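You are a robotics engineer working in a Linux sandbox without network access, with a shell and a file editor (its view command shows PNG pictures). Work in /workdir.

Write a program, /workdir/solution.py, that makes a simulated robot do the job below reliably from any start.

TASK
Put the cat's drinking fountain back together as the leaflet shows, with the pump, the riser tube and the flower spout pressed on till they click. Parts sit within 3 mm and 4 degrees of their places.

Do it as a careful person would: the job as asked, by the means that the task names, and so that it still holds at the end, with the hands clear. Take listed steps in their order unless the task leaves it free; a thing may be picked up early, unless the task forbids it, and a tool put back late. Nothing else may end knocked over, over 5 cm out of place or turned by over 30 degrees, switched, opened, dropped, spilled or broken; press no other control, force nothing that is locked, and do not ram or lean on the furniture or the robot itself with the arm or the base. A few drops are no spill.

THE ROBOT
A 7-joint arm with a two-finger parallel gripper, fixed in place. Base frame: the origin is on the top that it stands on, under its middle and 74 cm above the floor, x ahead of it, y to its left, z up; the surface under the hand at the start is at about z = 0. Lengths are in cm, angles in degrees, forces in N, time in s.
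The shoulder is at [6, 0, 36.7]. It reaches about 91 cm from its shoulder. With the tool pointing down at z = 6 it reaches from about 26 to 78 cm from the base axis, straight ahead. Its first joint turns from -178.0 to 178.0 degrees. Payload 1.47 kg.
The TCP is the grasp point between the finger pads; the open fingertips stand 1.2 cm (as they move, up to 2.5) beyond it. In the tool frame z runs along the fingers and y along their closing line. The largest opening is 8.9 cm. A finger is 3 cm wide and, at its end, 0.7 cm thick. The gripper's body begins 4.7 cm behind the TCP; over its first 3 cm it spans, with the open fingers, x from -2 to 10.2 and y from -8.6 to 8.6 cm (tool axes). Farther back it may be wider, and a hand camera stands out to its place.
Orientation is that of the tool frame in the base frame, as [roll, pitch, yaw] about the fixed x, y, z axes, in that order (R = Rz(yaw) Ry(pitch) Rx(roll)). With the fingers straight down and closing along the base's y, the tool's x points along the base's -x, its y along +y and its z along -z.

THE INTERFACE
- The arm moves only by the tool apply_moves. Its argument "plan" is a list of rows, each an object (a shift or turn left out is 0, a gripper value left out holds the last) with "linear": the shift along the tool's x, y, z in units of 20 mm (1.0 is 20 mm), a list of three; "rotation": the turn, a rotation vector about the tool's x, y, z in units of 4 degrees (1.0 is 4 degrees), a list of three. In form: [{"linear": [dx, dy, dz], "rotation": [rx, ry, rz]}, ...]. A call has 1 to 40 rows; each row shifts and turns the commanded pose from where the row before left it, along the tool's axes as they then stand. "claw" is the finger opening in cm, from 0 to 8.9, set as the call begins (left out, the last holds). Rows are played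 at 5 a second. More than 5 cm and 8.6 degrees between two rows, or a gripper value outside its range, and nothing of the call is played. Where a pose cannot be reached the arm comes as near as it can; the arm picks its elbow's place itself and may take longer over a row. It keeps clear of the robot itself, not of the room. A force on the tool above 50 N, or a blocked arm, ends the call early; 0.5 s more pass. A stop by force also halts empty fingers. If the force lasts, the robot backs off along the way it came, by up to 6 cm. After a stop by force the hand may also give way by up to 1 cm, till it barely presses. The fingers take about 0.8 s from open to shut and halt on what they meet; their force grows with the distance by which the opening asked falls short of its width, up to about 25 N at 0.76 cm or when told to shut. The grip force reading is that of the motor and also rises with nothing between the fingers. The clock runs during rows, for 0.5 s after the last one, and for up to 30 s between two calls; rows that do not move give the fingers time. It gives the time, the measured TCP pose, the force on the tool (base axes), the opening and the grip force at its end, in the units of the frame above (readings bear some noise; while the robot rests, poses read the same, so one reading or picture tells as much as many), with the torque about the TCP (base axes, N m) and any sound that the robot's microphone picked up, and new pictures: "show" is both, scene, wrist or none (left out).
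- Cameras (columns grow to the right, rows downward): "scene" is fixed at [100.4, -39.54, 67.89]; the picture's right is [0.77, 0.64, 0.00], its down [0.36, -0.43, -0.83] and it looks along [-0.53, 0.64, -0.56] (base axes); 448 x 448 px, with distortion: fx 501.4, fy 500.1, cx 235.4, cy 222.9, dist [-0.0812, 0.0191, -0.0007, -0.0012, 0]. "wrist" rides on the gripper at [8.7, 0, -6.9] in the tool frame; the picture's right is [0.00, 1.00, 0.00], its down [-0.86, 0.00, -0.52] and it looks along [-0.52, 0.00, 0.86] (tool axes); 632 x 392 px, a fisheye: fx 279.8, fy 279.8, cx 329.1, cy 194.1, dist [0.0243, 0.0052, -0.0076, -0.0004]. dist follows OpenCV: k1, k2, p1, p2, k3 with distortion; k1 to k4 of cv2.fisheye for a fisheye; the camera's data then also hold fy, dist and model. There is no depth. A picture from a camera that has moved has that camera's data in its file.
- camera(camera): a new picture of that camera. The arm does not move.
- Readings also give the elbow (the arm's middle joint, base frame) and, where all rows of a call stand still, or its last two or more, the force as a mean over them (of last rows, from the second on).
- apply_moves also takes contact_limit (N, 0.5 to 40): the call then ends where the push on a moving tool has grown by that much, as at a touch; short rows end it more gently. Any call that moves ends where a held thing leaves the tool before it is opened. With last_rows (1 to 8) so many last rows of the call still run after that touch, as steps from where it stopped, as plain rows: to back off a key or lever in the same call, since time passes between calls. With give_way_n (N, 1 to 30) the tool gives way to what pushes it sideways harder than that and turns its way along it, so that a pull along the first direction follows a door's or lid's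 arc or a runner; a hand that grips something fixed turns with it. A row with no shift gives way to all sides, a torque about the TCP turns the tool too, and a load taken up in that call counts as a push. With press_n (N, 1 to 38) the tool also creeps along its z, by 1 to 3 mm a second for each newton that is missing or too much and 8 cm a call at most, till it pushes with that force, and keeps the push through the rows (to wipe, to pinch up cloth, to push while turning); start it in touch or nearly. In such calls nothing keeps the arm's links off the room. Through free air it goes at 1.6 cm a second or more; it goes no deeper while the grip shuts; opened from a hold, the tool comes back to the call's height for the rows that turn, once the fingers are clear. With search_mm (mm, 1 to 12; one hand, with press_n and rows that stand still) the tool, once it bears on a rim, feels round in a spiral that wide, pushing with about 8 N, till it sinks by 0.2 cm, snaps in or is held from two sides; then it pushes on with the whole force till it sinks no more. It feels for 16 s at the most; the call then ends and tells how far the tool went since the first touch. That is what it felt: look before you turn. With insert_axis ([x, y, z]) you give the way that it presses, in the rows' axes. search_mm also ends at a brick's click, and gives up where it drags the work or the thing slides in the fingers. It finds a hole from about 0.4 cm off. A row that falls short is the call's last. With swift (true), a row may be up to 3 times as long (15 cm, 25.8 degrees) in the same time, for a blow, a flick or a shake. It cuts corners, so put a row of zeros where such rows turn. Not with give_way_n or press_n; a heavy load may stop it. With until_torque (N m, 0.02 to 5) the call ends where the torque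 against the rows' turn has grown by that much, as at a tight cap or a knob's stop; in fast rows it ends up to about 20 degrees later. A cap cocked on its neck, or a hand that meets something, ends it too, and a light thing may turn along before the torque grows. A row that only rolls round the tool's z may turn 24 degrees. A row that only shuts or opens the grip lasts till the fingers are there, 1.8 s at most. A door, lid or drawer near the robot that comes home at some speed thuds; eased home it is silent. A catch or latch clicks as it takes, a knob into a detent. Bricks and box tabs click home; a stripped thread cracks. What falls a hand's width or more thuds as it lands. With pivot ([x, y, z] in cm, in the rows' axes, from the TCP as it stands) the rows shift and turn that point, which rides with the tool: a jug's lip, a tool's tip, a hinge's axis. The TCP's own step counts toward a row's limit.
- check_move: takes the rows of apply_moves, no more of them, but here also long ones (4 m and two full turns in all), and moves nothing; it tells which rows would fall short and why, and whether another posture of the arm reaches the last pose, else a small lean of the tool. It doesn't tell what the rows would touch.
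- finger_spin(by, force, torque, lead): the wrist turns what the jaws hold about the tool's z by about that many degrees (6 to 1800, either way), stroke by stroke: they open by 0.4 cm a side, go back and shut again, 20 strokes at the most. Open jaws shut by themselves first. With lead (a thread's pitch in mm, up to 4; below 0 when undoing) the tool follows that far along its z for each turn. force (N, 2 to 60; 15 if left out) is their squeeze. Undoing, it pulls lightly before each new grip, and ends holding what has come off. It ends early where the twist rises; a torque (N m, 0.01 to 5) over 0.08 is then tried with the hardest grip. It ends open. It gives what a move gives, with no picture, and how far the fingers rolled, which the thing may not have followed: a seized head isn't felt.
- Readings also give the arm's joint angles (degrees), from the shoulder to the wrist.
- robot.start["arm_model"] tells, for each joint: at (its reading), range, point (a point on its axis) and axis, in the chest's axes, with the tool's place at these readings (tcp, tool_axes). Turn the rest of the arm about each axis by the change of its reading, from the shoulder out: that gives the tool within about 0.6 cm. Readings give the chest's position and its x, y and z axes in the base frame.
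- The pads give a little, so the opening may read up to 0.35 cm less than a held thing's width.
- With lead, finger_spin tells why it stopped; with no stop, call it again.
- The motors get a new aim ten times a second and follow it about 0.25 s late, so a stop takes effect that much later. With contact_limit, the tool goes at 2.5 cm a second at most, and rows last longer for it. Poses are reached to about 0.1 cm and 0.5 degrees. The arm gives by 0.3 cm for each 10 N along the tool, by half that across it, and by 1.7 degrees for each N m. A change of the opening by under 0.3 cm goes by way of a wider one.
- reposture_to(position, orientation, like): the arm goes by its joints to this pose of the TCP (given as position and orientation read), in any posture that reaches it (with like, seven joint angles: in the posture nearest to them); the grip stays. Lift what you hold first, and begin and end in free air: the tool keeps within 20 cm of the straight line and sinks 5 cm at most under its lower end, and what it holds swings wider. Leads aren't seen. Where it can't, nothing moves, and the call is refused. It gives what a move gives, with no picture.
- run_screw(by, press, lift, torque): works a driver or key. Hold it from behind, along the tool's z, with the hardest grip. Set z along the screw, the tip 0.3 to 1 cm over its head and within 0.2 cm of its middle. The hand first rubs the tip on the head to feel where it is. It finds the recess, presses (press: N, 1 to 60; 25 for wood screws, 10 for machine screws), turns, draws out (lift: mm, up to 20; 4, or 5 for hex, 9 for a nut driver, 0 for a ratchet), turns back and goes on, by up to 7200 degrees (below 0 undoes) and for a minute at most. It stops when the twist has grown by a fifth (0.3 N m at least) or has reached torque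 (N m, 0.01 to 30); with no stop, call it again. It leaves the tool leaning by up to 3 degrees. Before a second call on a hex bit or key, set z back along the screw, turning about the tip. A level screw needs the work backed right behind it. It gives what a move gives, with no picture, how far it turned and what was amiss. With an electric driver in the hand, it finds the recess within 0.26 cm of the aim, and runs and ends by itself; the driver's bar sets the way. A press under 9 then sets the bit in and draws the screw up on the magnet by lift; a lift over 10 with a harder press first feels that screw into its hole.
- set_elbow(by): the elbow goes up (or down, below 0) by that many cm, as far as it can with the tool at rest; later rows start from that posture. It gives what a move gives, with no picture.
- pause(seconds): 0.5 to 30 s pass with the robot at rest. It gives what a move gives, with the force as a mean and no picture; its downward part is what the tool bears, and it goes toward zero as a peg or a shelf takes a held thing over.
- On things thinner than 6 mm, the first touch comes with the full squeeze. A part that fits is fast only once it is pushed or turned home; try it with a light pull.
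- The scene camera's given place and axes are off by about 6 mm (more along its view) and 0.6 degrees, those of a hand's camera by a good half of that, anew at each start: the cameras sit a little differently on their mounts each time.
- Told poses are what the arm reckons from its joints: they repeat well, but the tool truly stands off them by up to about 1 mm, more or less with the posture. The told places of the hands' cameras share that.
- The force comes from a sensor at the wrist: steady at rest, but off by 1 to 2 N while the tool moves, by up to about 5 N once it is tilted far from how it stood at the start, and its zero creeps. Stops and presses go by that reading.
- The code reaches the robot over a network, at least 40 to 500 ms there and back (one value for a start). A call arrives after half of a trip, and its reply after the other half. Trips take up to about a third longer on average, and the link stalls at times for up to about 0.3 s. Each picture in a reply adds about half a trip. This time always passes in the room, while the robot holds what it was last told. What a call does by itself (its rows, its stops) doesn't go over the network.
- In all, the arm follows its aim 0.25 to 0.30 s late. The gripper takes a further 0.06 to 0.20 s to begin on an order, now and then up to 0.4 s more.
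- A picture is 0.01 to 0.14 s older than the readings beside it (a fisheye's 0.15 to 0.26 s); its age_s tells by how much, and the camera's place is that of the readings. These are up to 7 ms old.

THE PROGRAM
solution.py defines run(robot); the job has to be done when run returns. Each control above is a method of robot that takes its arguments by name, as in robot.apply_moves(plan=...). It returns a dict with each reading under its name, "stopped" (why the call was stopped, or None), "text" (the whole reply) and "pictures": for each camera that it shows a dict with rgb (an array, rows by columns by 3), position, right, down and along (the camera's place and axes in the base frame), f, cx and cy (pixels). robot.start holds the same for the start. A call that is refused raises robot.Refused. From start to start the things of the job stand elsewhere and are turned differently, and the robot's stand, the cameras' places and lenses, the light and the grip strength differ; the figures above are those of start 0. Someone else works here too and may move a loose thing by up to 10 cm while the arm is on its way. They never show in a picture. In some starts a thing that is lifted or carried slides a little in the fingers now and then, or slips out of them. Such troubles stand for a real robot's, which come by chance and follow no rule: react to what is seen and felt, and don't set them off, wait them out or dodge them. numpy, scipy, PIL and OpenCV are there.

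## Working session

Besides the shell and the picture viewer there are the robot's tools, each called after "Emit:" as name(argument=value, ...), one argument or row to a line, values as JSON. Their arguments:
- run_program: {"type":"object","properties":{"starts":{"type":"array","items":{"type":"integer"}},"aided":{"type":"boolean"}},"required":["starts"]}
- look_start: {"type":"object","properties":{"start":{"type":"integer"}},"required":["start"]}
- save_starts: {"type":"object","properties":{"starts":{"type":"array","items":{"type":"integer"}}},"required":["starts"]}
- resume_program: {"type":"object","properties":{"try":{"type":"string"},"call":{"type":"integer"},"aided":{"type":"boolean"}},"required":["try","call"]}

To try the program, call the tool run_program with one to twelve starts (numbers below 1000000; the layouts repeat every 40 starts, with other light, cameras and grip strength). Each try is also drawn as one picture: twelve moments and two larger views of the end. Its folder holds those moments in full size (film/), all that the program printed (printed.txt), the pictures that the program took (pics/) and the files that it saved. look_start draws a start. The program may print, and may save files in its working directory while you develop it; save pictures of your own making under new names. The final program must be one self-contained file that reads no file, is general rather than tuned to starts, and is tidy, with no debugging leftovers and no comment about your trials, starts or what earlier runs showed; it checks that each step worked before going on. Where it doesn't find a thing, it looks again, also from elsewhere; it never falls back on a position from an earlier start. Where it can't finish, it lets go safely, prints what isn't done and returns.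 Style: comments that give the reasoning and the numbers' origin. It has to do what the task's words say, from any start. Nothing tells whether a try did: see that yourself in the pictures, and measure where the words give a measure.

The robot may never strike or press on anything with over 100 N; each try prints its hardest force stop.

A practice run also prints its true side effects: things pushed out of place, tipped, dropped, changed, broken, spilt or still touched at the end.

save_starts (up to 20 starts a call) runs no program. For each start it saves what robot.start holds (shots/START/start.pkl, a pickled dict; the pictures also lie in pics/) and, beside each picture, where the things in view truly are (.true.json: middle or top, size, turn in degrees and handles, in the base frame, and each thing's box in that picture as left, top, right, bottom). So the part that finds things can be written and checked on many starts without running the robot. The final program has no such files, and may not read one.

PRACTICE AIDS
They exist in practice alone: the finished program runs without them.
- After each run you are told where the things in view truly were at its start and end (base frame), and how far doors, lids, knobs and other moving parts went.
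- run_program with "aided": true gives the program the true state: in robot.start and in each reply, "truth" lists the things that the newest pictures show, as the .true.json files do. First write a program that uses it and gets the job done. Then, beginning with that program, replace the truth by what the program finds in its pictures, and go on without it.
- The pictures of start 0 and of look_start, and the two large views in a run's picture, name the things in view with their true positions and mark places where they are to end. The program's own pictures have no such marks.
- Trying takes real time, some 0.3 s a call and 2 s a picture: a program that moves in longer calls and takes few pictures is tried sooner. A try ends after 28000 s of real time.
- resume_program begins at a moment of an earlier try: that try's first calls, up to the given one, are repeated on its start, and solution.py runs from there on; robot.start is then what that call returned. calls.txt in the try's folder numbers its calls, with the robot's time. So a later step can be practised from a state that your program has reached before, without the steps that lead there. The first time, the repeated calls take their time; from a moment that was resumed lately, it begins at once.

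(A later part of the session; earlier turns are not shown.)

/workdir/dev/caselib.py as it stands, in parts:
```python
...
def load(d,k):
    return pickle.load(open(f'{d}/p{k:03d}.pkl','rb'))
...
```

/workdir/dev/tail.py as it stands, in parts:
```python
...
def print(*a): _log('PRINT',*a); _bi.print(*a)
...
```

```bash
cd /workdir; ./ev 027 28 60; echo; ./ev 027 29 50; echo; ./ev 027 31 50
```

```text
unwind  grasp spin -50 lean 0 roll 0.00 r 31.3 rest 0 3.4 0.4 True
put_in DROP pump [25.12 22.47 16.86]
PRINT injected tip of the pump
 traces 4 | 0.84 err [0.15 -0.01 0.01] tilt 148/152
 traces 4 | 0.84 err [0.01 0. 0.05] tilt 151/152
 examined True err [0.01 0. 0.05] tilt 151/152
 grasp spin 52 lean 0 roll 0.00 r 36.0 rest 151 5.4 4.4 False
set_aside  traces 4 | 0.81 err [0.08 0.01 0.01] tilt 148/152
 examined True err [0.08 0.01 0.01] tilt 148/152
 grasp spin -45 lean 2 roll 0.00 r 33.9 rest 86 3.4 0.4 False
set_aside  traces 3 | 0.84 err [0.07 -0.11 0.07] tilt 89/90
 examined True err [0.07 -0.11 0.07] tilt 89/90
 grasp spin 45 lean 1 roll 0.01 r 33.8 rest 90 3.4 0.4 False
set_aside  traces 3 | 0.85 err [0.05 -0.14 0.] tilt 90/90
 examined True err [0.05 -0.14 0.] tilt 90/90
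 grasp spin 54 lean 30 roll 0.00 r 31.4 rest 0 3.4 0.4 False
set_aside  traces 3 | 0.86 err [0.06 -0.05 -0.05] tilt 0/0
 examined True err [0.06 -0.05 -0.05] tilt 0/0
 grasp spin 54 lean 0 roll 0.00 r 30.9 rest 0 3.4 0.4 True
put_in  grasp spin 121 lean 0 roll 0.00 r 39.1 rest 0 3.4 0.4 True
put_in #287 thud
DROP foam [14.88 35.13 17.77]
PRINT injected tip of the foam
 traces 4 | 0.95 err [0.19 -0. 0.] tilt 90/90
 examined True err [0.19 -0. 0.] tilt 90/90
 grasp spin -80 lean 0 roll 0.00 r 40.1 rest 90 3.4 0.4 False
set_aside  traces 4 | 0.93 err [0.12 -0.1 0.] tilt 90/90
 examined True err [0.12 -0.1 0.] tilt 90/90
 grasp spin -0 lean 0 roll -0.00 r 36.5 rest 90 3.4 0.4 False
set_aside  traces 4 | 0.97 err [0.08 -0.02 0.] tilt 90/90
 examined True err [0.08 -0.02 0.] tilt 90/90
 grasp spin -44 lean 0 roll 0.00 r 37.4 rest 90 3.4 0.4 False
set_aside  traces 4 | 0.94 err [0.09 -0.11 0.] tilt 90/90
 examined True err [0.09 -0.11 0.] tilt 90/90
 grasp spin -1 lean 0 roll -0.00 r 36.5 rest 90 3.4 0.4 False
set_aside  traces 4 | 0.96 err [0.12 0.01 0.] tilt 90/90
 examined True err [0.12 0.01 0.] tilt 90/90
 grasp spin -43 lean 0 roll 0.00 r 37.5 rest 90 3.4 0.4 False
set_aside  traces 4 | 0.95 err [0.1 -0.06 0.] tilt 90/90
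 examined True err [0.1 -0.06 0.] tilt 90/90
 grasp spin -0 lean 0 roll -0.00 r 36.5 rest 90 3.4 0.4 False
set_aside  traces 4 | 0.99 err [0.13 -0.04 0.] tilt 90/90
 examined True err [0.13 -0.04 0.] tilt 90/90
 grasp spin -44 lean 0 roll 0.00 r 37.4 rest 90 3.4 0.4 False
set_aside  traces 4 | 0.97 err [0.11 -0.05 0.] tilt 90/90
 examined True err [0.11 -0.05 0.] tilt 90/90
 grasp spin -0 lean 30 roll 0.00 r 38.3 rest 0 3.4 0.4 False
set_aside  traces 4 | 0.99 err [0.07 -0.04 0.] tilt 0/180
 examined True err [0.07 -0.04 0.] tilt 0/180
 grasp spin 89 lean 0 roll 0.00 r 36.9 rest 0 3.4 0.4 True
put_in  grasp spin -73 lean 0 roll 0.00 r 45.1 rest 0 1.56 0.4 True
put_in DROP tube [28.77 35.86 17.61]
PRINT injected tip of the tube
 traces 4 | 1.00 err [0.25 -0.08 0.] tilt 93/93
 traces 4 | 0.83 err [0.17 -0.08 0.] tilt 93/93
 examined True err [0.17 -0.08 0.] tilt 93/93
 grasp spin 18 lean 3 roll 0.00 r 53.5 rest 93 1.56 0.4 False
set_aside  traces 4 | 0.85 err [0.08 -0.09 0.] tilt 93/93
 examined True err [0.08 -0.09 0.] tilt 93/93
 grasp spin 0 lean 33 roll -0.00 r 38.9 rest 0 1.56 0.4 False

unwind  grasp spin 8 lean 0 roll 0.00 r 40.2 rest 0 3.4 0.4 True
put_in DROP pump [33.51 -25.81 16.24]
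PRINT injected tip of the pump
 traces 4 | 0.88 err [0.08 0.15 0.] tilt 90/90
 traces 4 | 0.82 err [0.01 0.1 0.] tilt 90/90
 examined True err [0.01 0.1 0.] tilt 90/90
 grasp spin -117 lean 30 roll 0.00 r 44.2 rest 0 4.0 0.4 False
set_aside  traces 2 | 0.98 err [0.07 0.09 -0.05] tilt 0/0
 examined True err [0.07 0.09 -0.05] tilt 0/0
 grasp spin 90 lean 0 roll 0.00 r 42.8 rest 0 3.4 0.4 True
put_in  grasp spin 38 lean 10 roll 0.00 r 17.4 rest 0 1.8 0.4 False
set_aside  grasp spin 90 lean 0 roll 0.00 r 25.0 rest 0 3.4 0.4 True
put_in DROP foam [28.75 5.44 17.29]
PRINT injected tip of the foam
 traces 3 | 0.88 err [-0.03 -0. 0.03] tilt 91/90
 traces 3 | 0.90 err [-0.01 0.06 0.] tilt 90/90
 examined True err [-0.01 0.06 0.] tilt 90/90
 grasp spin 100 lean 0 roll -0.00 r 26.6 rest 90 3.4 0.4 False
set_aside  traces 3 | 0.94 err [-0.03 0.09 0.] tilt 90/90
 examined True err [-0.03 0.09 0.] tilt 90/90
 grasp spin 48 lean 60 roll -0.00 r 23.8 rest 0 3.4 0.4 False
set_aside  traces 4 | 0.98 err [-0.03 0.05 0.] tilt 0/0
 examined True err [-0.03 0.05 0.] tilt 0/0
 grasp spin 44 lean 0 roll 0.00 r 24.9 rest 0 3.4 0.4 True
put_in  grasp spin 130 lean 0 roll 0.00 r 52.9 rest 0 1.56 0.4 True
put_in #345 thud
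DROP tube [44.49 -32.78 19.14]
PRINT injected tip of the tube
 traces 4 | 0.93 err [0.07 0.24 0.] tilt 93/93
 traces 4 | 0.82 err [-0.01 0.12 0.] tilt 93/93
 examined True err [-0.01 0.12 0.] tilt 93/93
 grasp spin 39 lean 16 roll 0.26 r 60.1 rest 93 1.56 0.4 False
set_aside  traces 4 | 0.92 err [-0.03 0.06 0.11] tilt 91/93
 examined True err [-0.03 0.06 0.11] tilt 91/93
 grasp spin -93 lean 52 roll -0.09 r 58.1 rest 0 1.56 0.4 False
set_aside  traces 4 | 0.74 err [0.05 0.21 0.] tilt 0/0 | 0.74 err [0.05 0.21 0.] tilt 0/0
 examined True err [0.05 0.21 0.] tilt 0/0
 grasp spin -12 lean 30 roll 0.00 r 63.2 rest 0 1.56 0.4 False
set_aside  grasp spin -12 lean 30 roll 0.00 r 63.2 rest 0 1.56 0.4 False
set_aside  grasp spin -12 lean 30 roll 0.00 r 63.2 rest 0 1.56 0.4 False
set_aside  grasp spin -12 lean 30 roll 0.00 r 63.2 rest 0 1.56 0.4 False
set_aside  grasp spin -12 lean 30 roll 0.00 r 63.2 rest 0 1.56 0.4 False
set_aside  grasp spin -12 lean 30 roll 0.00 r 63.2 rest 0 1.56 0.4 False
set_aside  grasp spin -12 lean 30 roll 0.00 r 63.2 rest 0 1.56 0.4 False
set_aside PRINT Stopped: the same step failed again and again. Not in place: tube, carrier, filter, lid, flower.

unwind  grasp spin -15 lean 0 roll 0.00 r 33.7 rest 0 3.4 0.4 True
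put_in DROP pump [31.01 -18.9 15.98]
PRINT injected tip of the pump
 traces 4 | 0.83 err [0.09 -0. 0.] tilt 90/90
 traces 4 | 0.87 err [0.07 -0.03 0.12] tilt 89/90
 examined True err [0.07 -0.03 0.12] tilt 89/90
 grasp spin 62 lean 20 roll -0.00 r 36.0 rest 90 4.0 0.4 False
set_aside  traces 4 | 0.78 err [0.11 0.06 0.] tilt 90/90 | 0.78 err [0.11 0.06 0.] tilt 90/90 | 0.28 err [0.57 2.47 0.14] tilt 144/90
 examined True err [0.11 0.06 0.] tilt 90/90
 grasp spin -112 lean 30 roll 0.00 r 24.7 rest 0 4.0 0.4 False
set_aside PRINT the arm stopped on its way: out of reach
set_aside  traces 2 | 0.96 err [0.1 0.01 -0.05] tilt 0/0
 examined True err [0.1 0.01 -0.05] tilt 0/0
 grasp spin 130 lean 0 roll 0.00 r 51.9 rest 0 3.4 0.4 True
put_in  grasp spin 28 lean 10 roll 0.00 r 60.0 rest 0 1.8 0.4 False
set_aside  grasp spin 19 lean 0 roll 0.00 r 58.0 rest 0 1.8 0.4 False
PRINT the hand met something on its way to the foam
unwind  traces 4 | 0.98 err [0.04 -0. 0.] tilt 0/0
 examined True err [0.04 -0. 0.] tilt 0/0
 grasp spin -71 lean 0 roll 0.00 r 57.9 rest 0 3.4 0.4 True
put_in DROP foam [55.7 -23.81 15.5]
PRINT injected tip of the foam
 traces 4 | 0.86 err [0.07 0.07 0.] tilt 90/90
 examined True err [0.07 0.07 0.] tilt 90/90
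 grasp spin -16 lean 0 roll 0.00 r 63.3 rest 90 3.4 0.4 False
set_aside  traces 4 | 0.98 err [0.07 0.06 0.] tilt 90/90
 examined True err [0.07 0.06 0.] tilt 90/90
 grasp spin 89 lean 30 roll -0.00 r 58.0 rest 0 3.4 0.4 False
set_aside  traces 4 | 0.98 err [0.01 0.12 -0.] tilt 0/0
 examined True err [0.01 0.12 -0.] tilt 0/0
 grasp spin 91 lean 0 roll 0.00 r 58.1 rest 0 3.4 0.4 True
put_in  grasp spin -2 lean 0 roll 0.00 r 27.1 rest 0 1.56 0.4 True
put_in DROP tube [28.95 -12.93 14.6]
PRINT injected tip of the tube
 traces 4 | 0.88 err [0.06 -0.02 0.] tilt 93/93
 traces 4 | 0.83 err [0.05 0.04 0.] tilt 93/93
 examined True err [0.05 0.04 0.] tilt 93/93
 grasp spin 105 lean 33 roll 0.00 r 26.0 rest 0 1.56 0.4 False
set_aside  traces 4 | 0.91 err [0.04 0.12 0.] tilt 0/0
 examined True err [0.04 0.12 0.] tilt 0/0
 grasp spin 5 lean 0 roll 0.00 r 25.1 rest 0 1.56 0.4 True
put_in  grasp spin 18 lean 10 roll 0.00 r 74.8 rest 0 3.0 0.4 False
set_aside  grasp spin 4 lean 0 roll 0.00 r 64.0 rest 0 3.0 0.4 True
put_in  grasp spin -0 lean 0 roll 0.00 r 31.8 rest 0 3.9 0.4 True
put_in  grasp spin 29 lean 0 roll 0.00 r 40.7 rest 0 2.75 0.4 True
put_in  grasp spin -0 lean 0 roll 0.00 r 44.5 rest 0 4.5 0.4 True
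put_in #715 thud
DROP flower [46.41 -12. 16.47]
PRINT injected tip of the flower
 traces 4 | 0.98 err [0.05 0.02 -0.01] tilt 45/45
```

```bash
cd /workdir; grep -n -E "check [a-z]" runs/027_start28/log.txt | cut -c1-170 | head -12; echo; grep -n -E "snap|pop|^> (put_in|click_home)|DROP" runs/027_start28/log.txt | sed -E 's/ +#([0-9]+).*heard: /#\1 /' | cut -c1-100 | tr '\n' ';'; echo; ./lg 027 31 "PRINT the arm stopped" 1 >/dev/null; n=$(grep -n "PRINT the arm stopped" runs/027_start31/log.txt | cut -d: -f1); sed -n "$((n-6)),$((n+3))p" runs/027_start31/log.txt | cut -c1-330; n=$(grep -n "PRINT the hand met" runs/027_start31/log.txt | cut -d: -f1); sed -n "$((n-22)),$((n))p" runs/027_start31/log.txt | cut -c1-250
```

```text
62:  #44 check would fall short: row 7 (row 7: joint 5 at its end (1 is at the shoulder); short by 0.1 cm and 4.0 degrees; another posture of the
192:  #151 check would fall short: row 5, 6, 7, 8, 9, 10, 11, 12, 13 (row 5: joint 7 at its end (1 is at the shoulder); short by 0.2 cm and 5.0 deg
193:  #152 check would fall short: row 8, 9, 10, 11, 12, 13, 14, 15 (row 8: joint 7 at its end (1 is at the shoulder); short by 0.0 cm and 3.0 degr
194:  #153 check would fall short: row 4, 5, 6, 7, 8, 9, 10, 11, 12 (row 4: joint 7 at its end (1 is at the shoulder); short by 0.2 cm and 5.0 degr
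218:  #171 check would fall short: row 16, 17, 18 (row 16: joint 7 at its end (1 is at the shoulder); short by 0.1 cm and 7.0 degrees; another post
219:  #172 check would fall short: row 17, 18, 19 (row 17: joint 7 at its end (1 is at the shoulder); short by 0.1 cm and 8.0 degrees; another post
220:  #173 check would fall short: row 17, 18, 19 (row 17: joint 7 at its end (1 is at the shoulder); short by 0.5 cm and 2.0 degrees; another post
221:  #179 check would fall short: row 17, 18, 19 (row 17: joint 7 at its end (1 is at the shoulder); short by 0.1 cm and 4.0 degrees; another post
222:  #180 check would fall short: row 18, 19, 20 (row 18: joint 7 at its end (1 is at the shoulder); short by 0.3 cm and 5.0 degrees; another post
223:  #181 check would fall short: row 19, 20 (row 19: joint 7 at its end (1 is at the shoulder); short by 1.1 cm and 8.0 degrees; another posture 
242:  #201 check would fall short: row 6, 7 (row 6: joint 6, 7 at its end (1 is at the shoulder); short by 0.2 cm and 6.0 degrees; another posture 
243:  #202 check would fall short: row 7, 8, 9 (row 7: joint 6, 7 at its end (1 is at the shoulder); short by 0.1 cm and 3.0 degrees; another postu

60:> put_in;68:DROP pump [25.12 22.47 16.86];310:> put_in;321:#258 snap stopped in row 10: the force on the tool changed by as much as was asked; the commande;349:> put_in;359:DROP foam [14.88 35.13 17.77];785:> put_in;826:> put_in;833:DROP tube [28.77 35.86 17.61];978:> put_in;989:#806 snap stopped in row 10: the force on the tool changed by as much as was asked; the commande;1041:> put_in;1104:> put_in;1140:> put_in;1175:> put_in;1182:DROP flower [20.22 43.07 14.38];1272:> put_in;1292:#1035 snap stopped in row 8: the force on the tool changed by as much as was asked; the command;1294:#1036 pop;1298:> click_home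;
  #138 pic 34 wrist
    hold pump [0.7, 0.52, 0.29, 0.17] moved [0.01 0.   0.02] [-0. -0.  0.] err [ 0.15  0.01 -0.02] yaw -0.5 tilt 90.0/90
> set_aside
> choose_spot
  #140 apply 40  t 214.3 [20.55, -20.28, 9.04] F [-0.3, 0.3, -0.4] T [-0.03, -0.03, 0.01] gap 4.01 J [65, 160] out of reach, approached as far as the arm can: row 33 (row 33: the arm would meet the robot's body; short by 
  #141 apply 19  t 215.2 [20.54, -20.27, 9.05] F [-0.3, 0.1, -0.5] T [-0.01, -0.04, 0.02] gap 4.01 J [65, 160] out of reach, approached as far as the arm can: row 1 (row 1: the arm would meet the robot's body; short by 0.
PRINT the arm stopped on its way: out of reach
> back_off
> set_aside
> choose_spot
    hold foam [1.0, 0.29, 0.29, 0.28] moved [-0. -0.  0.] [-0. -0. -0.] err [0.06 0.08 0.04] yaw -0.1 tilt 0.2/0
> set_down
  #287 apply 26 {'contact_limit': 3} t 319.2 [57.59, -25.54, 3.37] F [-0.3, -0.2, 0.7] T [0.04, 0.02, 0.02] gap 1.8 J [-26, 136] stopped in row 20: the force on the tool changed by as much as was asked; the commanded pose now lies on the r
> release
  #288 apply 1 {'claw': 3.8} t 320.6 [57.59, -25.54, 3.37] F [0.1, -0.3, 0.2] T [0.04, 0.02, 0.02] gap 3.79 J [-26, 136]
  #289 apply 6  t 322.4 [56.58, -25.4, 9.25] F [0.0, 0.1, 0.3] T [-0.01, 0.0, 0.01] gap 3.79 J [-28, 135]
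> take foam
> choose_grasp foam
  #290 check would fall short: row 10, 11, 12, 13, 14, 15, 17, 18 (row 10: joint 7 at its end (1 is at the shoulder); short by 0.1 cm and 7.0 d
  #291 check would fall short: row 12, 13, 14, 15 (row 12: joint 7 at its end (1 is at the shoulder); short by 1.3 cm and 4.0 degrees; another 
  #292 check would fall short: row 8, 9, 10, 11, 12, 13, 17, 18 (row 8: joint 7 at its end (1 is at the shoulder); short by 0.2 cm and 7.0 degr
  #293 check would fall short: row 12, 16 (row 12: the arm is stretched; short by 0.3 cm and 4.0 degrees; another posture of the arm reaches th
  #294 check would fall short: row 16, 19 (row 16: the arm is stretched; short by 0.7 cm and 2.0 degrees; another posture of the arm reaches th
  #295 check would fall short: row 10, 12, 17 (row 10: the arm is stretched; short by 0.2 cm and 7.0 degrees; another posture of the arm reache
  #296 check would fall short: row 8 (row 8: the arm is stretched; short by 1.0 cm and 0.0 degrees; another posture of the arm reaches the last
  #297 check would fall short: row 11, 14 (row 11: the arm is stretched; short by 0.6 cm and 0.0 degrees; another posture of the arm reaches th
    grasp spin 19 lean 0 roll 0.00 r 58.0 rest 0 1.8 0.4 False
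  #299 apply 1 {'claw': 3.8} t 324.9 [56.59, -25.39, 9.24] F [0.0, -0.2, 0.3] T [0.02, 0.0, 0.02] gap 3.79 J [-28, 135]
  #301 apply 7  t 327.1 [57.78, -25.57, 12.45] F [-0.4, -0.1, -0.1] T [0.01, -0.07, 0.01] gap 3.79 J [-36, 149]
  #302 pic 50 wrist
    fit foam 1 sup 1.00 at [ 57.87 -25.56   0.  ] moved [-0.16  0.06  0.  ] [0.   0.   1.14] err [-0.03  0.04 -0.  ] yaw 0.9 tilt 0.0/0
  #303 apply 15 {'contact_limit': np.float64(4.1)} t 330.4 [57.75, -25.46, 8.06] F [0.1, 0.2, 0.1] T [-0.03, 0.01, 0.01] gap 3.79 J [-46, 148] out of reach, approached as far as the arm can: row 10 (row 10: the arm is stretched; short by 0.4 cm and 0
PRINT the hand met something on its way to the foam
```

```bash
cd /workdir; sed -n 1272,1320p runs/027_start28/log.txt | cut -c1-260 | sed 's/stopped in row \([0-9]*\): the force on the tool changed.*/STOP\1/'; grep -h "check would" runs/027*/log.txt | sed -E 's/.*\(row [0-9]+: ([^;(]*).*/\1/' | sort | uniq -c | sort -rn; python3 - <<'EOF'
import pickle
r=pickle.load(open('/workdir/shots/0/start.pkl','rb'))
m=r['arm_model']
print({k:v for k,v in m.items() if k!='joints'})
for j in m['joints']: print(j)
EOF
```

```text
> put_in
  #1022 apply 20  t 1689.9 [42.06, 32.24, 16.07] F [1.3, -0.3, -0.3] T [0.05, 0.2, -0.02] gap 4.44 J [-20, -24]
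  #1023 pic 246 wrist
    hold flower [1.0, 0.14, 0.16, 0.02] moved [-0.    0.   -0.03] [-0. -0. -0.] err [ 0.05 -0.08 -0.03] yaw 0.0 tilt 0.2/0
    fit basin+lid 1 sup 0.83 at [42.02 32.2   0.  ] moved [-0.   -0.01  0.  ] [ 0.  0. -0.] err [ 0.22 -0.    0.  ] yaw -0.5 tilt 0.0/0
  #1024 apply 5 {'contact_limit': np.float64(4.0)} t 1692.3 [42.1, 32.23, 14.64] F [1.6, -0.5, -0.3] T [0.08, 0.23, -0.01] gap 4.44 J [-19, -24]
  #1025 pic 247 wrist
    hold flower [1.0, 0.18, 0.15, 0.0] moved [ 0.  0. -0.] [-0. -0. -0.] err [ 0.09 -0.09  0.04] yaw -0.5 tilt 0.2/0
> push_home
  #1026 apply 5  t 1694.7 [42.02, 32.22, 13.78] F [1.5, -0.1, -0.6] T [0.01, 0.22, -0.01] gap 4.44 J [-19, -25]
  #1027 apply 14 {'contact_limit': 4} t 1696.7 [42.03, 32.23, 13.27] F [0.9, -1.0, 0.5] T [0.05, 0.24, -0.01] gap 4.44 J [-18, -25] STOP6
  #1028 pic 248 wrist
    hold flower [1.0, 0.41, 0.21, 0.0] moved [ 0.   -0.    0.01] [-0. -0.  0.] err [ 0.12 -0.09 -0.04] yaw -0.5 tilt 0.2/0
  #1029 apply 3  t 1698.6 [42.01, 32.21, 13.59] F [1.5, -0.6, -0.5] T [0.09, 0.22, -0.02] gap 4.44 J [-18, -25]
  #1030 apply 3  t 1700.1 [41.97, 32.27, 13.55] F [1.5, -0.5, 0.1] T [0.08, 0.23, -0.02] gap 4.44 J [-18, -25]
  #1031 apply 13 {'contact_limit': 4} t 1701.9 [42.0, 32.2, 13.22] F [0.5, -1.4, -0.4] T [0.06, 0.17, -0.01] gap 4.44 J [-18, -26] STOP5
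  #1032 pic 249 wrist
    hold flower [1.0, 0.27, 0.16, 0.0] moved [-0.    0.    0.01] [-0.  0.  0.] err [ 0.09 -0.11  0.  ] yaw -0.5 tilt 0.3/1
  #1033 apply 3  t 1703.9 [42.01, 32.28, 13.52] F [1.6, -0.6, 0.1] T [0.09, 0.24, -0.01] gap 4.44 J [-18, -25]
  #1034 apply 3  t 1705.3 [42.02, 32.12, 13.52] F [1.9, -0.3, -0.1] T [0.05, 0.28, -0.01] gap 4.44 J [-18, -25]
  #1035 apply 12 {'contact_limit': 4} t 1707.7 [41.93, 32.17, 12.68] F [0.6, -0.3, -1.3] T [0.02, 0.15, -0.02] gap 4.44 J [-18, -25] heard: snap STOP8
> release
  #1036 apply 1 {'claw': 5.34} t 1709.2 [42.07, 32.15, 12.72] F [1.5, -0.9, 0.0] T [0.13, 0.22, -0.02] gap 5.28 J [-18, -26] heard: pop
  #1037 apply 6  t 1711.2 [42.13, 32.17, 17.8] F [1.2, -0.6, -0.5] T [0.09, 0.17, -0.01] gap 5.28 J [-19, -23]
  #1038 pic 250 wrist
    fit flower 1 sup 1.00 at [41.99 32.22  9.95] moved [-0.02  0.02  0.15] [-0.29 -0.2  -0.  ] err [0.19 0.02 0.1 ] yaw -0.5 tilt 0.4/0
> click_home
  #1040 apply 6  t 1714.2 [41.97, 32.13, 17.92] F [1.2, -0.1, -0.4] T [0.01, 0.18, -0.01] gap 5.28 J [-21, -6]
  #1041 apply 1 {'claw': 0.0} t 1716.0 [41.97, 32.13, 17.92] F [1.2, -0.1, -0.3] T [0.02, 0.17, -0.01] gap 0.0 J [-21, -6]
  #1042 apply 7 {'contact_limit': np.float64(4.0)} t 1718.2 [41.99, 32.27, 15.56] F [1.1, -0.4, -0.5] T [0.06, 0.15, 0.0] gap 0.0 J [-20, -7]
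  #1043 apply 10 {'contact_limit': 4} t 1720.4 [42.01, 32.25, 14.99] F [1.3, -0.3, 0.6] T [0.02, 0.23, -0.01] gap 0.0 J [-20, -8] STOP7
  #1044 apply 5  t 1722.3 [42.0, 32.13, 17.98] F [1.1, -0.6, -0.2] T [0.09, 0.17, -0.01] gap 0.0 J [-20, -6]
> let_go
> back_off
  #1045 apply 1 {'claw': 2.0} t 1723.7 [41.99, 32.13, 17.96] F [1.4, -0.6, -0.1] T [0.09, 0.21, -0.01] gap 1.99 J [-20, -6]
  #1046 apply 6  t 1725.8 [41.97, 32.13, 24.0] F [1.5, -0.5, -0.5] T [0.08, 0.22, -0.01] gap 1.99 J [-21, -3]
PRINT Stopped: a joint has come loose and does not click again. Not in place: none. A joint is open.
END calls 1046 pics 250 real 1854
    229 joint 7 at its end 
    139 the arm is stretched
     72 the arm would meet the robot's body
     46 joint 6, 7 at its end 
     15 joint 6 at its end 
      3 the arm would meet the robot's bod
      3 the arm would meet the rob
      3 the arm would meet
      2 joint 2, 6 at its end 
      2 joint 1 at its end 
      1 the arm would meet the robot's
      1 the arm wo
      1 joint 6 at its 
      1 joint 5 at its end 
{'at': [71.12, -24.12, -40.48, 131.76, -16.66, 67.89, -140.38], 'range': [[-175.0, 175.0], [-116.0, 118.0], [-175.0, 175.0], [-3.0, 181.0], [-175.0, 175.0], [-95.0, 178.0], [-175.0, 175.0]], 'point': [[6.0, 0.0, 0.0], [6.0, 0.0, 0.0], [2.13, -11.33, 26.74], [6.53, -8.99, 28.38], [34.54, 11.32, 22.38], [34.54, 11.32, 22.38], [40.4, 16.17, 12.68]], 'axis': [[0.0, 0.0, 1.0], [-0.9462, 0.3235, 0.0], [-0.1322, -0.3867, 0.9127], [-0.528, 0.8067, 0.2653], [0.7138, 0.5909, -0.376], [-0.6378, 0.7702, -0.0003], [0.0005, 0.0, -1.0]], 'slides': [False, False, False, False, False, False, False], 'tcp': [40.41, 16.17, -2.3], 'tool_axes': [[-1.0, -0.0001, -0.0005], [-0.0001, 1.0, 0.0], [0.0005, 0.0, -1.0]]}Traceback (most recent call last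):
  File "<stdin>", line 5, in <module>
KeyError: 'joints'
```

```bash
cd /workdir; cat > dev/rel.py <<'EOF'
import glob,re,sys,numpy as np
np.set_printoptions(precision=2,suppress=True,linewidth=200,sign=' ',floatmode='fixed')
def P(l):
    m=re.search(r' t [\d.]+ (\[.*?\]) F (\[.*?\]) T (\[.*?\]) gap ([\d.]+)',l); return [np.array(eval(m.group(i))) for i in (1,2,3,4)] if m else None
rows=[]
for f in sorted(glob.glob('/workdir/runs/*/log.txt')):
    if f.split('/')[3][:3]<sys.argv[2]: continue
    L=[l for l in open(f) if re.match(r'  #\d+ apply',l)]
    for i,l in enumerate(L):
        if 'snap' in l and i+2<len(L) and 'claw' in L[i+1]:
            z,a,b,c=P(L[i-1]),P(l),P(L[i+1]),P(L[i+2]); name='tube' if a[3]<2 else 'pump' if a[3]<4 else 'flower'
            if name==sys.argv[1]: rows.append((np.hypot(*(b[0]-a[0])[:2]),f.split('/')[3].replace('_start','/'),b[0]-a[0],a[1]-b[1],a[2]-b[2],'POP' if 'pop' in L[i+1]+L[i+2] else ''))
print(len(rows))
for r in sorted(rows,key=lambda r:-r[0])[:int(sys.argv[3])]: print(*r[1:])
print('median F',np.median([np.abs(r[3]) for r in rows],0),'dz',np.percentile([r[2][2] for r in rows],[5,50,95]),'Fz',np.percentile([r[3][2] for r in rows],[5,50,95]))
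EOF
python3 dev/rel.py flower 008 12; python3 dev/rel.py tube 008 12; grep -c "heard: pop" runs/*/log.txt | grep -v ":0"; grep -h "#1035 \|#1036 " runs/027_start28/calls.txt | cut -c1-600; sed -n 1035,1037p runs/027_start28/calls.txt | cut -c1-700
```

```text
17
012/30 [ 0.16 -0.05  0.08] [-1.60  0.10  0.20] [ 0.02  0.16  0.03] 
027/28 [ 0.14 -0.02  0.04] [-0.90  0.60 -1.30] [-0.11 -0.07  0.00] POP
017/26 [ 0.12  0.07  0.11] [-0.80 -1.10 -1.40] [-0.17 -0.03  0.00] 
017/20 [ 0.06  0.12  0.00] [-0.50 -0.10  0.20] [ 0.00  0.01 -0.01] 
017/18 [ 0.11  0.01  0.07] [-1.80  0.10 -0.60] [-0.09  0.12  0.00] 
017/17 [ 0.04  0.10  0.08] [ 0.60 -1.20 -0.70] [-0.14  0.00  0.00] 
011/10 [ 0.04  0.10  0.11] [ 0.60  0.10 -2.60] [-0.12 -0.06 -0.02] 
027/31 [ 0.08  0.05  0.10] [ 0.80 -0.20 -1.80] [-0.07  0.06  0.00] 
012/37 [-0.05 -0.08  0.12] [ 0.80  0.70 -2.10] [ 0.16  0.00 -0.03] 
012/0 [ 0.02  0.04  0.06] [ 0.10  0.50 -2.10] [ 0.06 -0.09 -0.01] 
015/1 [ 0.04 -0.02  0.09] [-0.60 -0.60 -1.10] [-0.03  0.12  0.01] 
017/21 [ 0.01  0.04  0.04] [ 0.80 -0.80 -2.50] [ 0.00 -0.04  0.01] 
median F [ 0.80  0.60  1.40] dz [-0.00  0.08  0.12] Fz [-2.52 -1.40  0.20]
35
012/3 [ 0.13  0.15  0.03] [-0.80 -0.30 -2.50] [-0.01 -0.17 -0.01] 
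012/8 [-0.12 -0.08  0.05] [ 1.70  0.80 -0.50] [ 0.02 -0.03  0.01] 
012/37 [ 0.06  0.13  0.12] [ 0.00 -1.80 -1.60] [ 0.04 -0.04  0.02] 
027/28 [ 0.06 -0.11  0.09] [ 0.10  1.10 -1.70] [ 0.03 -0.06  0.03] 
015/1 [ 0.10 -0.07  0.12] [-2.10  0.90 -1.30] [-0.10  0.10  0.01] 
017/20 [-0.03  0.11  0.11] [ 0.80 -1.10 -0.60] [ 0.04  0.05  0.00] POP
015/0 [ 0.07 -0.09 -0.02] [-0.40  0.80  0.40] [ 0.08  0.08  0.03] 
017/14 [ 0.03 -0.10  0.03] [-0.70  1.10 -0.60] [-0.08  0.01  0.02] 
017/26 [ 0.10 -0.01  0.06] [ 0.00  0.50 -0.60] [-0.12  0.13  0.00] 
017/23 [-0.08 -0.06  0.00] [-0.20 -0.10  0.00] [ 0.07 -0.09  0.00] 
012/9 [ 0.07  0.06  0.05] [ 0.60 -1.40 -2.50] [ 0.12 -0.05  0.02] 
017/17 [ 0.06  0.03  0.04] [-0.60  0.30 -0.50] [-0.01  0.01  0.00] 
median F [ 0.50  0.50  1.30] dz [-0.01  0.04  0.11] Fz [-3.00 -0.80  0.49]
runs/017_start20/log.txt:1
runs/024_start20/log.txt:2
runs/027_start28/log.txt:1
1035 1707.7 s apply_moves
1036 1709.2 s apply_moves
1037 1711.2 s apply_moves
```

```bash
cd /workdir; for r in 018 019 020 021 022 023 024; do echo "== $r"; cat runs/${r}_start20/printed.txt 2>/dev/null | head -8 | cut -c1-200; done; grep -n -B3 -A1 "heard: pop" runs/017_start20/log.txt | cut -c1-420; grep -h -m1 "commanded pose now" runs/00[5-7]*/log.txt runs/00*/printed.txt | head -2 | cut -c1-600
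```

```text
== 018
8 ['57', '74', '-1', '56', '57', '68', '54', '79'] [([45.7, -27.7, 3.6], 0), ([42.7, -27.6, 3.2], 0)] [ 42.01 -27.6    5.55]
12 ['54', '71', '0', '53', '59', '70', '53', '75'] [([45.7, -27.7, 3.6], 0), ([42.7, -27.6, 3.2], 0)] [ 42.   -27.64   5.61]
== 019
['56>50 [-0.04 -0.02] 0.2', '73>66 [-0.04 -0.01] 0.3', '55>55 [-0.02  0.  ] 0.0', '51>-1 [-0.02  0.  ] 0.1', '75>67 [-0.1  -0.04] 0.3'] [([45.7, -27.7, 3.6], 0), ([42.6, -27.5, 3.3], 0)] [ 41.93 -27.5
['60>-1 [-0.17  0.01] 0.5', '68>8 [-0.28 -0.01] 0.6', '55>-3 [-0.12 -0.03] 0.2', '60>11 [-0.06  0.12] 0.5', '70>56 [-0.18  0.02] 0.5'] [([45.7, -27.6, 3.6], 0), ([42.4, -27.5, 3.0], 0)] [ 41.75 -27.5 
['54>-1 [-0.17  0.04] 0.2', '65>-2 [-0.17  0.06] 0.2', '62>-2 [-0.12  0.  ] 1.0', '61>0 [-0.05  0.1 ] 0.2', '75>-2 [-0.37  0.01] 0.6'] [([45.7, -27.6, 3.6], 0), ([42.3, -27.5, 3.2], 0)] [ 41.61 -27.56
== 020
pushed -1 [ 45.68 -27.66  13.09] [-0.7 -0.1  0.9] 0.0
up -1 [ 45.65 -27.55  13.49] [-0.8 -0.3  0.4] 0.0
gripped -1 [ 45.62 -27.53   9.68] [-0.6 -0.3  0.3] 1.61
pulled -1 [ 45.63 -27.56  10.27] [-0.7 -0.1 -0.2] 1.61
pressed -1 [ 45.68 -27.57   9.7 ] [-0.4 -0.1  0.9] 1.61
open -1 [ 45.63 -27.46   9.7 ] [-0.6  0.2  0.5] 2.44
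gripped -1 [ 45.64 -27.48   9.71] [-0.5 -0.3  0.7] 1.61
pressed -1 [ 45.65 -27.5    9.7 ] [-0.8 -0.1  0.9] 1.61
== 021
press6 -1 9.67; press8 -1 9.67; press12 -1 9.7; 
up0.3 -1 9.93; press4 -1 9.69; open -1 9.67; grip -1 9.68; 
up0.6 -1 10.27; press4 -1 9.67; open -1 9.66; grip -1 9.66; 
up1.5 -1 11.05; press4 -1 9.65; open -1 9.64; grip -1 9.64; 
up1.5 -1 11.26; press3 -1 9.74; open -1 9.74; grip -1 9.74; 
up1.5 -1 11.2; press6 -1 9.64; open -1 9.64; grip -1 9.64; 
up1.5 -1 11.2; press8 -1 10.09; open -1 10.18; grip -1 10.18; 
up0.3 -1 10.15; press4 -1 10.05; open -1 10.02; grip -1 10.02; 
== 022
up -1 12.67 [-0.7 -0.4 -0.5] [('pump', [3.6, 7.5], 0), ('tube', [6.6, 13.6], 0)]
press -1 9.68 [-0.8 -0.5  0.7] [('pump', [0.6, 4.5], 0), ('tube', [3.6, 10.6], 0)]
press15 -1 9.68 [-2.9  1.  11.9] [('pump', [0.6, 4.5], 0), ('tube', [3.6, 10.6], 0)]
press25 -1 9.66 [-7.6  3.5 24.9] [('pump', [0.6, 4.5], 1), ('tube', [3.6, 10.6], 1)]
open -1 9.69 [-0.7  0.1  0.1] [('pump', [0.6, 4.5], 0), ('tube', [3.6, 10.6], 0)]
up -1 9.68 [ 1.5 -2.5  2.2] [('pump', [0.6, 4.5], 0), ('tube', [3.6, 10.6], 0)]
== 023
top 8 -1 13.09 [-0.4 -0.2  0.8]
top 14 -1 13.09 [-0.7 -0.2  0.6]
top 22 -1 13.12 [-0.7 -0.1  0.5]
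low -1 6.5 [-0.3  0.1  0.4]
pump 3 0 6.2 [-1.2  0.4  1. ]
== 024
press 0 [ 45.62 -27.58   9.57] [-0.9 -0.5  0.4]; wait 0 [ 45.62 -27.58   9.57] [-0.8 -0.3  0.5]; open 0 [ 45.62 -27.58   9.56] [-0.8  0.   0.5]; 
 [0, 0, -0.02] [0.2, 0.2, 0.6, 0.8, 0.9, 1.0, 1.0, 1.1, 0.9, 1.0, 1.0, 1.3, 1.0, 0.9] 0 [-0.01 -0.04  0.56]
fix 1 [ 45.67 -27.62   6.2 ] [-0.3 -0.4  1. ]; 
 [0, 0.02, 0] [0.1, 1.7, 2.8, 3.4, 3.4, 4.6, 4.6, 4.7, 3.5] 0 [-0.21 -0.16 -0.04]
fix 1 [ 45.57 -27.56   6.18] [-1.2 -0.1  1. ]; 
 [0.02, 0, 0] [0.2, 5.1, 4.9, 4.8, 5.4, 4.8] 0 [ 0.07 -0.09  0.04]
fix 1 [ 45.64 -27.62   6.18] [-0.8  0.3  1. ]; 
329-  #209 apply 6  t 373.2 [45.6, -27.61, 10.61] F [-0.5, -0.2, 0.6] T [0.04, -0.08, -0.01] gap 1.61 J [-23, -15]
330-  #210 apply 14 {'contact_limit': 4} t 376.0 [45.67, -27.66, 9.58] F [0.1, -0.9, 0.0] T [0.0, -0.05, 0.0] gap 1.61 J [-22, -16] heard: snap stopped in row 9: the force on the tool changed by as much as was asked; the commanded pose now lies on the ro
331-> release
332:  #211 apply 1 {'claw': 2.51} t 377.6 [45.64, -27.55, 9.69] F [-0.7, 0.2, 0.6] T [-0.04, -0.1, 0.0] gap 2.44 J [-22, -15] heard: pop
333-  #212 apply 7  t 379.9 [45.64, -27.57, 17.06] F [-0.7, 0.0, 0.6] T [0.01, -0.09, -0.01] gap 2.44 J [-28, -10]
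stopped in row 11: the force on the tool changed by as much as was asked; the commanded pose now lies on the row's line, as far along as the tool got
touch      29.5 [47.05, 8.54, 4.09] dp [-0.05  0.04 -0.  ] da [ 0.1  0.  -0. ] F [0.5, 0.3, -3.0] gap 3.4 24.5 ['heard: snap', "stopped in row 13: the force on the tool changed by as much as was asked; the commanded pose now lies on the row's line, as far along as the tool got"]grep: runs/00[5-7]*/log.txt: No such file or directory
```

```bash
cd /workdir; cat > /tmp/rel2.py <<'EOF'
exec(open('/workdir/dev/rel.py').read().split('rows=[]')[0])
out={}
for f in sorted(glob.glob('/workdir/runs/01[27]*/log.txt')):
    L=[l for l in open(f) if re.match(r'  #\d+ apply',l)]
    for i,l in enumerate(L[:-1]):
        if 'claw' in L[i+1]:
            a,b=P(l),P(L[i+1]); k=('stop' if 'stopped' in l else 'free','snap' if 'snap' in l else '', 'open' if b[3]>a[3] else 'shut','held' if a[3]<4.6 and b[3]>a[3] else '')
            out.setdefault(k,[]).append([np.hypot(*(b[0]-a[0])[:2]),(b[0]-a[0])[2],np.hypot(*(b[1]-a[1])[:2]),(a[1]-b[1])[2]])
for k,v in out.items(): print(k,len(v),np.median(v,0),np.percentile(v,90,axis=0))
EOF
python3 /tmp/rel2.py
```

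```text
('free', '', 'shut', '') 259 [ 0.01  0.00  0.22 -0.10] [ 0.01  0.02  0.45  0.20]
('stop', '', 'open', 'held') 108 [ 0.01  0.00  0.30  0.30] [ 0.10  0.00  0.73  0.80]
('free', '', 'open', 'held') 91 [ 0.01 -0.01  0.20  0.00] [ 0.01  0.00  0.36  0.20]
('stop', 'snap', 'open', 'held') 50 [ 0.04  0.05  0.97 -1.30] [ 0.14  0.11  1.81  0.11]
('free', '', 'open', '') 12 [ 0.01 -0.01  0.12  0.05] [ 0.01 -0.01  0.28  0.29]
('stop', '', 'shut', '') 4 [ 0.08  0.09  0.51 -0.30] [ 0.14  0.19  1.57 -0.13]
```

```bash
cd /workdir; cat > dev/x1.py <<'EOF'
import numpy as np
def run(robot):
    def show(n,r): print(n,r['position'],r['contact_force'],r['torque'],r['finger_gap'],[x[:40] for x in r['text'].split('\n') if x.startswith(('heard','stopped','gave','the tool'))])
    show('start',robot.start)
    show('aside',robot.apply_moves(plan=[{'linear':[OFF[0]/2,OFF[1]/2,0]},{},{}]))
    show('press',robot.apply_moves(plan=[{'linear':[0,0,.075]}]*12+[{},{}],contact_limit=4))
    for k in range(2): show('still',robot.apply_moves(plan=[{}]*3,**OPT))
    show('open',robot.apply_moves(plan=[{}],claw=2.5))
EOF
(echo "OFF=(0.13,0); OPT={}"; cat dev/x1.py) > solution.py
```

```text
(no output)
```

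Emit:
resume_program(
  try="runs/017_start20",
  call=209,
)

```text
start 20: the program ran to its end; ended at 382 s after 5 calls; force stops 0; side effects: none; picture: runs/028_start20/film.png
truly, at the start (base frame, cm): fountain basin middle [45.7, -27.7, 3.6], turned 180.0 degrees; foam block middle [47.7, -5.0, 1.4], turned -122.0 degrees; filter carrier middle [75.5, -33.2, 1.0], turned -153.0 degrees; carbon filter middle [6.5, -34.1, 1.2], turned -167.0 degrees; steel drinking lid middle [24.5, -35.5, 1.4], turned 180.0 degrees; cordless pump middle [39.7, -2.4, 2.0], turned 34.0 degrees; riser tube middle [47.9, -44.5, 3.5], turned 23.0 degrees; flower spout middle [37.9, -43.8, 1.4], turned -23.0 degrees
truly, at the end (base frame, cm): fountain basin middle [45.7, -27.7, 3.6], turned 180.0 degrees; foam block middle [42.4, -27.6, 2.0], turned 180.0 degrees; filter carrier middle [75.5, -33.2, 1.0], turned -153.0 degrees; carbon filter middle [6.5, -34.1, 1.2], turned -167.0 degrees; steel drinking lid middle [24.5, -35.5, 1.4], turned 180.0 degrees; cordless pump middle [45.7, -27.7, 2.6], turned 0.0 degrees; riser tube middle [45.7, -27.7, 7.1], turned -101.0 degrees; flower spout middle [37.9, -43.8, 1.4], turned -23.0 degrees; leaflet middle [49.1, -58.4, 13.3], turned -179.0 degrees
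start [45.61, -27.62, 10.59] [-0.5, -0.2, 0.6] [0.04, -0.08, -0.01] 1.61 []
aside [45.73, -27.66, 10.6] [-0.6, 0.1, 0.4] [-0.01, -0.08, 0.0] 1.61 []
press [45.69, -27.68, 9.6] [-0.7, 0.0, -0.4] [-0.03, -0.03, -0.01] 1.61 ['heard: snap', 'stopped in row 9: the force on the tool ']
still [45.7, -27.68, 9.6] [-1.2, 0.2, -0.8] [-0.01, -0.01, -0.01] 1.61 []
still [45.7, -27.68, 9.6] [-1.4, 0.3, -1.0] [-0.01, -0.02, -0.01] 1.61 []
open [45.72, -27.7, 9.71] [-0.3, -0.3, 0.3] [0.04, -0.04, -0.02] 2.44 []
```

```bash
cd /workdir; cat > solution.py <<'EOF'
import numpy as np
def run(robot):
    def show(n,r): print(n,r['position'],r['contact_force'],r['torque'],r['finger_gap'],r['grasp_force'],[x[:40] for x in r['text'].split('\n') if x.startswith(('heard','stopped','gave','the tool'))])
    show('start',robot.start)
    show('open',robot.apply_moves(plan=[{}],claw=round(robot.start['finger_gap']+.9,2)))
EOF
```

```text
(no output)
```

Emit:
resume_program(
  try="runs/017_start20",
  call=210,
)

```text
start 20: the program ran to its end; ended at 378 s after 1 calls; force stops 0; side effects: none; picture: runs/029_start20/film.png
truly, at the start (base frame, cm): fountain basin middle [45.7, -27.7, 3.6], turned 180.0 degrees; foam block middle [47.7, -5.0, 1.4], turned -122.0 degrees; filter carrier middle [75.5, -33.2, 1.0], turned -153.0 degrees; carbon filter middle [6.5, -34.1, 1.2], turned -167.0 degrees; steel drinking lid middle [24.5, -35.5, 1.4], turned 180.0 degrees; cordless pump middle [39.7, -2.4, 2.0], turned 34.0 degrees; riser tube middle [47.9, -44.5, 3.5], turned 23.0 degrees; flower spout middle [37.9, -43.8, 1.4], turned -23.0 degrees
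truly, at the end (base frame, cm): fountain basin middle [45.7, -27.6, 3.6], turned 180.0 degrees; foam block middle [42.3, -27.6, 2.0], turned 180.0 degrees; filter carrier middle [75.5, -33.2, 1.0], turned -153.0 degrees; carbon filter middle [6.5, -34.1, 1.2], turned -167.0 degrees; steel drinking lid middle [24.5, -35.5, 1.4], turned 180.0 degrees; cordless pump middle [45.6, -27.6, 2.6], turned 0.0 degrees; riser tube middle [45.6, -27.6, 7.1], turned -101.0 degrees; flower spout middle [37.9, -43.8, 1.4], turned -23.0 degrees; leaflet middle [49.1, -58.4, 13.3], turned -179.0 degrees
start [45.69, -27.67, 9.58] [0.1, -0.9, 0.0] [0.0, -0.05, 0.0] 1.61 28.3 ['heard: snap', 'stopped in row 9: the force on the tool ']
open [45.65, -27.57, 9.69] [-0.6, 0.1, 0.5] [-0.02, -0.08, -0.01] 2.44 0.1 ['heard: pop']
```

Emit:
resume_program(
  try="runs/027_start28",
  call=1035,
)

```text
start 28: the program ran to its end; ended at 1709 s after 1 calls; force stops 0; side effects: none; picture: runs/030_start28/film.png
truly, at the start (base frame, cm): fountain basin middle [41.9, 32.2, 3.6], turned -1.0 degrees; foam block middle [16.0, 37.7, 1.4], turned 16.0 degrees; filter carrier middle [39.8, 58.7, 1.0], turned -79.0 degrees; carbon filter middle [23.3, 0.8, 1.2], turned -97.0 degrees; steel drinking lid middle [42.4, 12.0, 1.4], turned 1.0 degrees; cordless pump middle [24.7, 25.0, 2.0], turned 3.0 degrees; riser tube middle [30.0, 38.1, 3.5], turned -159.0 degrees; flower spout middle [20.8, 45.1, 1.4], turned -9.0 degrees
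truly, at the end (base frame, cm): fountain basin middle [41.8, 32.2, 3.6], turned -1.0 degrees; steel drinking lid middle [41.9, 32.3, 8.1], turned 119.0 degrees; riser tube middle [41.8, 32.2, 7.1], turned -55.0 degrees; flower spout middle [41.8, 32.2, 11.2], turned -136.0 degrees; leaflet middle [65.3, 26.9, 13.3], turned -90.0 degrees; fern middle [56.0, 74.0, 17.0], turned 40.0 degrees
start [41.94, 32.16, 12.7] [0.6, -0.3, -1.3] [0.02, 0.15, -0.02] 4.44 28.1 ['heard: snap', 'stopped in row 8: the force on the tool ']
open [42.06, 32.16, 12.72] [1.3, -0.7, -0.2] [0.11, 0.19, -0.01] 5.28 0.1 ['heard: pop']
```

```bash
cd /workdir; cat > solution.py <<'EOF'
import numpy as np
def run(robot):
    def show(n,r): print(n,r['position'],r['contact_force'],r['torque'],r['finger_gap'],r['grasp_force'],[x[:40] for x in r['text'].split('\n') if x.startswith(('heard','stopped','gave','the tool'))])
    g=robot.start['finger_gap']
    show('still',robot.apply_moves(plan=[{}]*3))
    for d in (-.5,-.19,.12,.9): show('open %s'%d,robot.apply_moves(plan=[{}],claw=round(g+d,2)))
EOF
```

```text
(no output)
```

Emit:
resume_program(
  try="runs/017_start20",
  call=210,
)

```text
start 20: the program ran to its end; ended at 384 s after 5 calls; force stops 0; side effects: none; picture: runs/031_start20/film.png
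truly, at the start (base frame, cm): fountain basin middle [45.7, -27.7, 3.6], turned 180.0 degrees; foam block middle [47.7, -5.0, 1.4], turned -122.0 degrees; filter carrier middle [75.5, -33.2, 1.0], turned -153.0 degrees; carbon filter middle [6.5, -34.1, 1.2], turned -167.0 degrees; steel drinking lid middle [24.5, -35.5, 1.4], turned 180.0 degrees; cordless pump middle [39.7, -2.4, 2.0], turned 34.0 degrees; riser tube middle [47.9, -44.5, 3.5], turned 23.0 degrees; flower spout middle [37.9, -43.8, 1.4], turned -23.0 degrees
truly, at the end (base frame, cm): fountain basin middle [45.7, -27.6, 3.6], turned 180.0 degrees; foam block middle [42.3, -27.6, 2.0], turned 180.0 degrees; filter carrier middle [75.5, -33.2, 1.0], turned -153.0 degrees; carbon filter middle [6.5, -34.1, 1.2], turned -167.0 degrees; steel drinking lid middle [24.5, -35.5, 1.4], turned 180.0 degrees; cordless pump middle [45.7, -27.6, 2.7], turned 0.0 degrees; riser tube middle [45.7, -27.6, 7.2], turned -101.0 degrees; flower spout middle [37.9, -43.8, 1.4], turned -23.0 degrees; leaflet middle [49.1, -58.4, 13.3], turned -179.0 degrees
still [45.65, -27.59, 9.7] [-0.5, -0.5, 0.8] [-0.06, -0.07, -0.01] 1.61 28.2 ['heard: pop']
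open -0.5 [45.65, -27.59, 9.7] [-0.5, -0.3, 0.9] [-0.01, -0.08, -0.01] 1.61 14.5 []
open -0.19 [45.64, -27.61, 9.7] [-0.5, -0.1, 0.4] [-0.01, -0.06, -0.01] 1.61 4.4 []
open 0.12 [45.65, -27.59, 9.69] [-0.6, -0.1, 0.4] [0.02, -0.08, 0.0] 1.68 0.1 []
open 0.9 [45.64, -27.59, 9.69] [-0.6, -0.2, 0.5] [0.02, -0.08, -0.01] 2.48 0.1 []
```

Emit:
resume_program(
  try="runs/027_start28",
  call=1035,
)

```text
start 28: the program ran to its end; ended at 1715 s after 5 calls; force stops 0; side effects: none; picture: runs/032_start28/film.png
truly, at the start (base frame, cm): fountain basin middle [41.9, 32.2, 3.6], turned -1.0 degrees; foam block middle [16.0, 37.7, 1.4], turned 16.0 degrees; filter carrier middle [39.8, 58.7, 1.0], turned -79.0 degrees; carbon filter middle [23.3, 0.8, 1.2], turned -97.0 degrees; steel drinking lid middle [42.4, 12.0, 1.4], turned 1.0 degrees; cordless pump middle [24.7, 25.0, 2.0], turned 3.0 degrees; riser tube middle [30.0, 38.1, 3.5], turned -159.0 degrees; flower spout middle [20.8, 45.1, 1.4], turned -9.0 degrees
truly, at the end (base frame, cm): fountain basin middle [41.8, 32.2, 3.6], turned -1.0 degrees; steel drinking lid middle [41.9, 32.3, 8.1], turned 119.0 degrees; riser tube middle [41.8, 32.2, 7.2], turned -55.0 degrees; flower spout middle [41.8, 32.2, 11.3], turned -136.0 degrees; leaflet middle [65.3, 26.9, 13.3], turned -90.0 degrees; fern middle [56.0, 74.0, 17.0], turned 40.0 degrees
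still [42.07, 32.15, 12.79] [1.7, -0.8, 1.1] [0.09, 0.11, -0.02] 4.44 27.6 ['heard: pop']
open -0.5 [42.06, 32.15, 12.8] [1.4, -0.9, 0.6] [0.11, 0.19, -0.02] 4.44 14.7 []
open -0.19 [42.06, 32.15, 12.8] [1.1, -0.4, -0.2] [0.05, 0.16, -0.01] 4.44 4.3 []
open 0.12 [42.05, 32.15, 12.79] [1.3, -0.7, -0.4] [0.11, 0.2, -0.01] 4.51 0.0 []
open 0.9 [42.06, 32.15, 12.79] [1.4, -0.5, -0.1] [0.08, 0.2, -0.01] 5.33 0.0 []
```

```bash
cd /workdir; cat > solution.py <<'EOF'
import numpy as np,time
def run(robot):
    def show(n,r): print(n,r.get('position'),r.get('contact_force'),r.get('torque'),r.get('finger_gap'),[x[:140] for x in r['text'].split('\n') if x.startswith(('heard','stopped','gave','the tool'))])
    g=robot.start['finger_gap']
    print([x for x in robot.start['text'].split('\n') if x.startswith('stopped')])
    time.sleep(1); show('cam',robot.camera(camera='wrist'))
    show('pause',robot.pause(seconds=.5))
    show('open',robot.apply_moves(plan=[{}],claw=round(g+.9,2),give_way_n=1))
EOF
```

```text
(no output)
```

Emit:
resume_program(
  try="runs/017_start20",
  call=210,
)

```text
start 20: the program ran to its end; ended at 381 s after 3 calls; force stops 0; side effects: none; picture: runs/033_start20/film.png
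truly, at the start (base frame, cm): fountain basin middle [45.7, -27.7, 3.6], turned 180.0 degrees; foam block middle [47.7, -5.0, 1.4], turned -122.0 degrees; filter carrier middle [75.5, -33.2, 1.0], turned -153.0 degrees; carbon filter middle [6.5, -34.1, 1.2], turned -167.0 degrees; steel drinking lid middle [24.5, -35.5, 1.4], turned 180.0 degrees; cordless pump middle [39.7, -2.4, 2.0], turned 34.0 degrees; riser tube middle [47.9, -44.5, 3.5], turned 23.0 degrees; flower spout middle [37.9, -43.8, 1.4], turned -23.0 degrees
truly, at the end (base frame, cm): fountain basin middle [45.7, -27.6, 3.6], turned 180.0 degrees; foam block middle [42.3, -27.6, 2.0], turned 180.0 degrees; filter carrier middle [75.5, -33.2, 1.0], turned -153.0 degrees; carbon filter middle [6.5, -34.1, 1.2], turned -167.0 degrees; steel drinking lid middle [24.5, -35.5, 1.4], turned 180.0 degrees; cordless pump middle [45.7, -27.6, 2.7], turned 0.0 degrees; riser tube middle [45.7, -27.6, 7.2], turned -101.0 degrees; flower spout middle [37.9, -43.8, 1.4], turned -23.0 degrees; leaflet middle [49.1, -58.4, 13.3], turned -179.0 degrees
["stopped in row 9: the force on the tool changed by as much as was asked; the commanded pose now lies on the row's line, as far along as the tool got"]
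cam None None None None []
pause [45.65, -27.59, 9.69] [-0.6, -0.8, 0.6] [-0.01, -0.08, 0.0] 1.61 ['heard: pop']
open [45.66, -27.59, 9.68] [-0.6, 0.0, 0.5] [0.0, -0.08, 0.0] 2.44 []
```

```bash
cd /workdir; cat > solution.py <<'EOF'
import numpy as np,time
def run(robot):
    def show(n,r): print(n,r.get('position'),r.get('contact_force'),r.get('torque'),r.get('finger_gap'),[x[:140] for x in r['text'].split('\n') if x.startswith(('heard','stopped','gave','the tool'))])
    g=robot.start['finger_gap']
    show('open',robot.apply_moves(plan=[{'linear':[0,0,.075]}],claw=round(g+.9,2)))
    show('still',robot.apply_moves(plan=[{}]*3))
EOF
```

```text
(no output)
```

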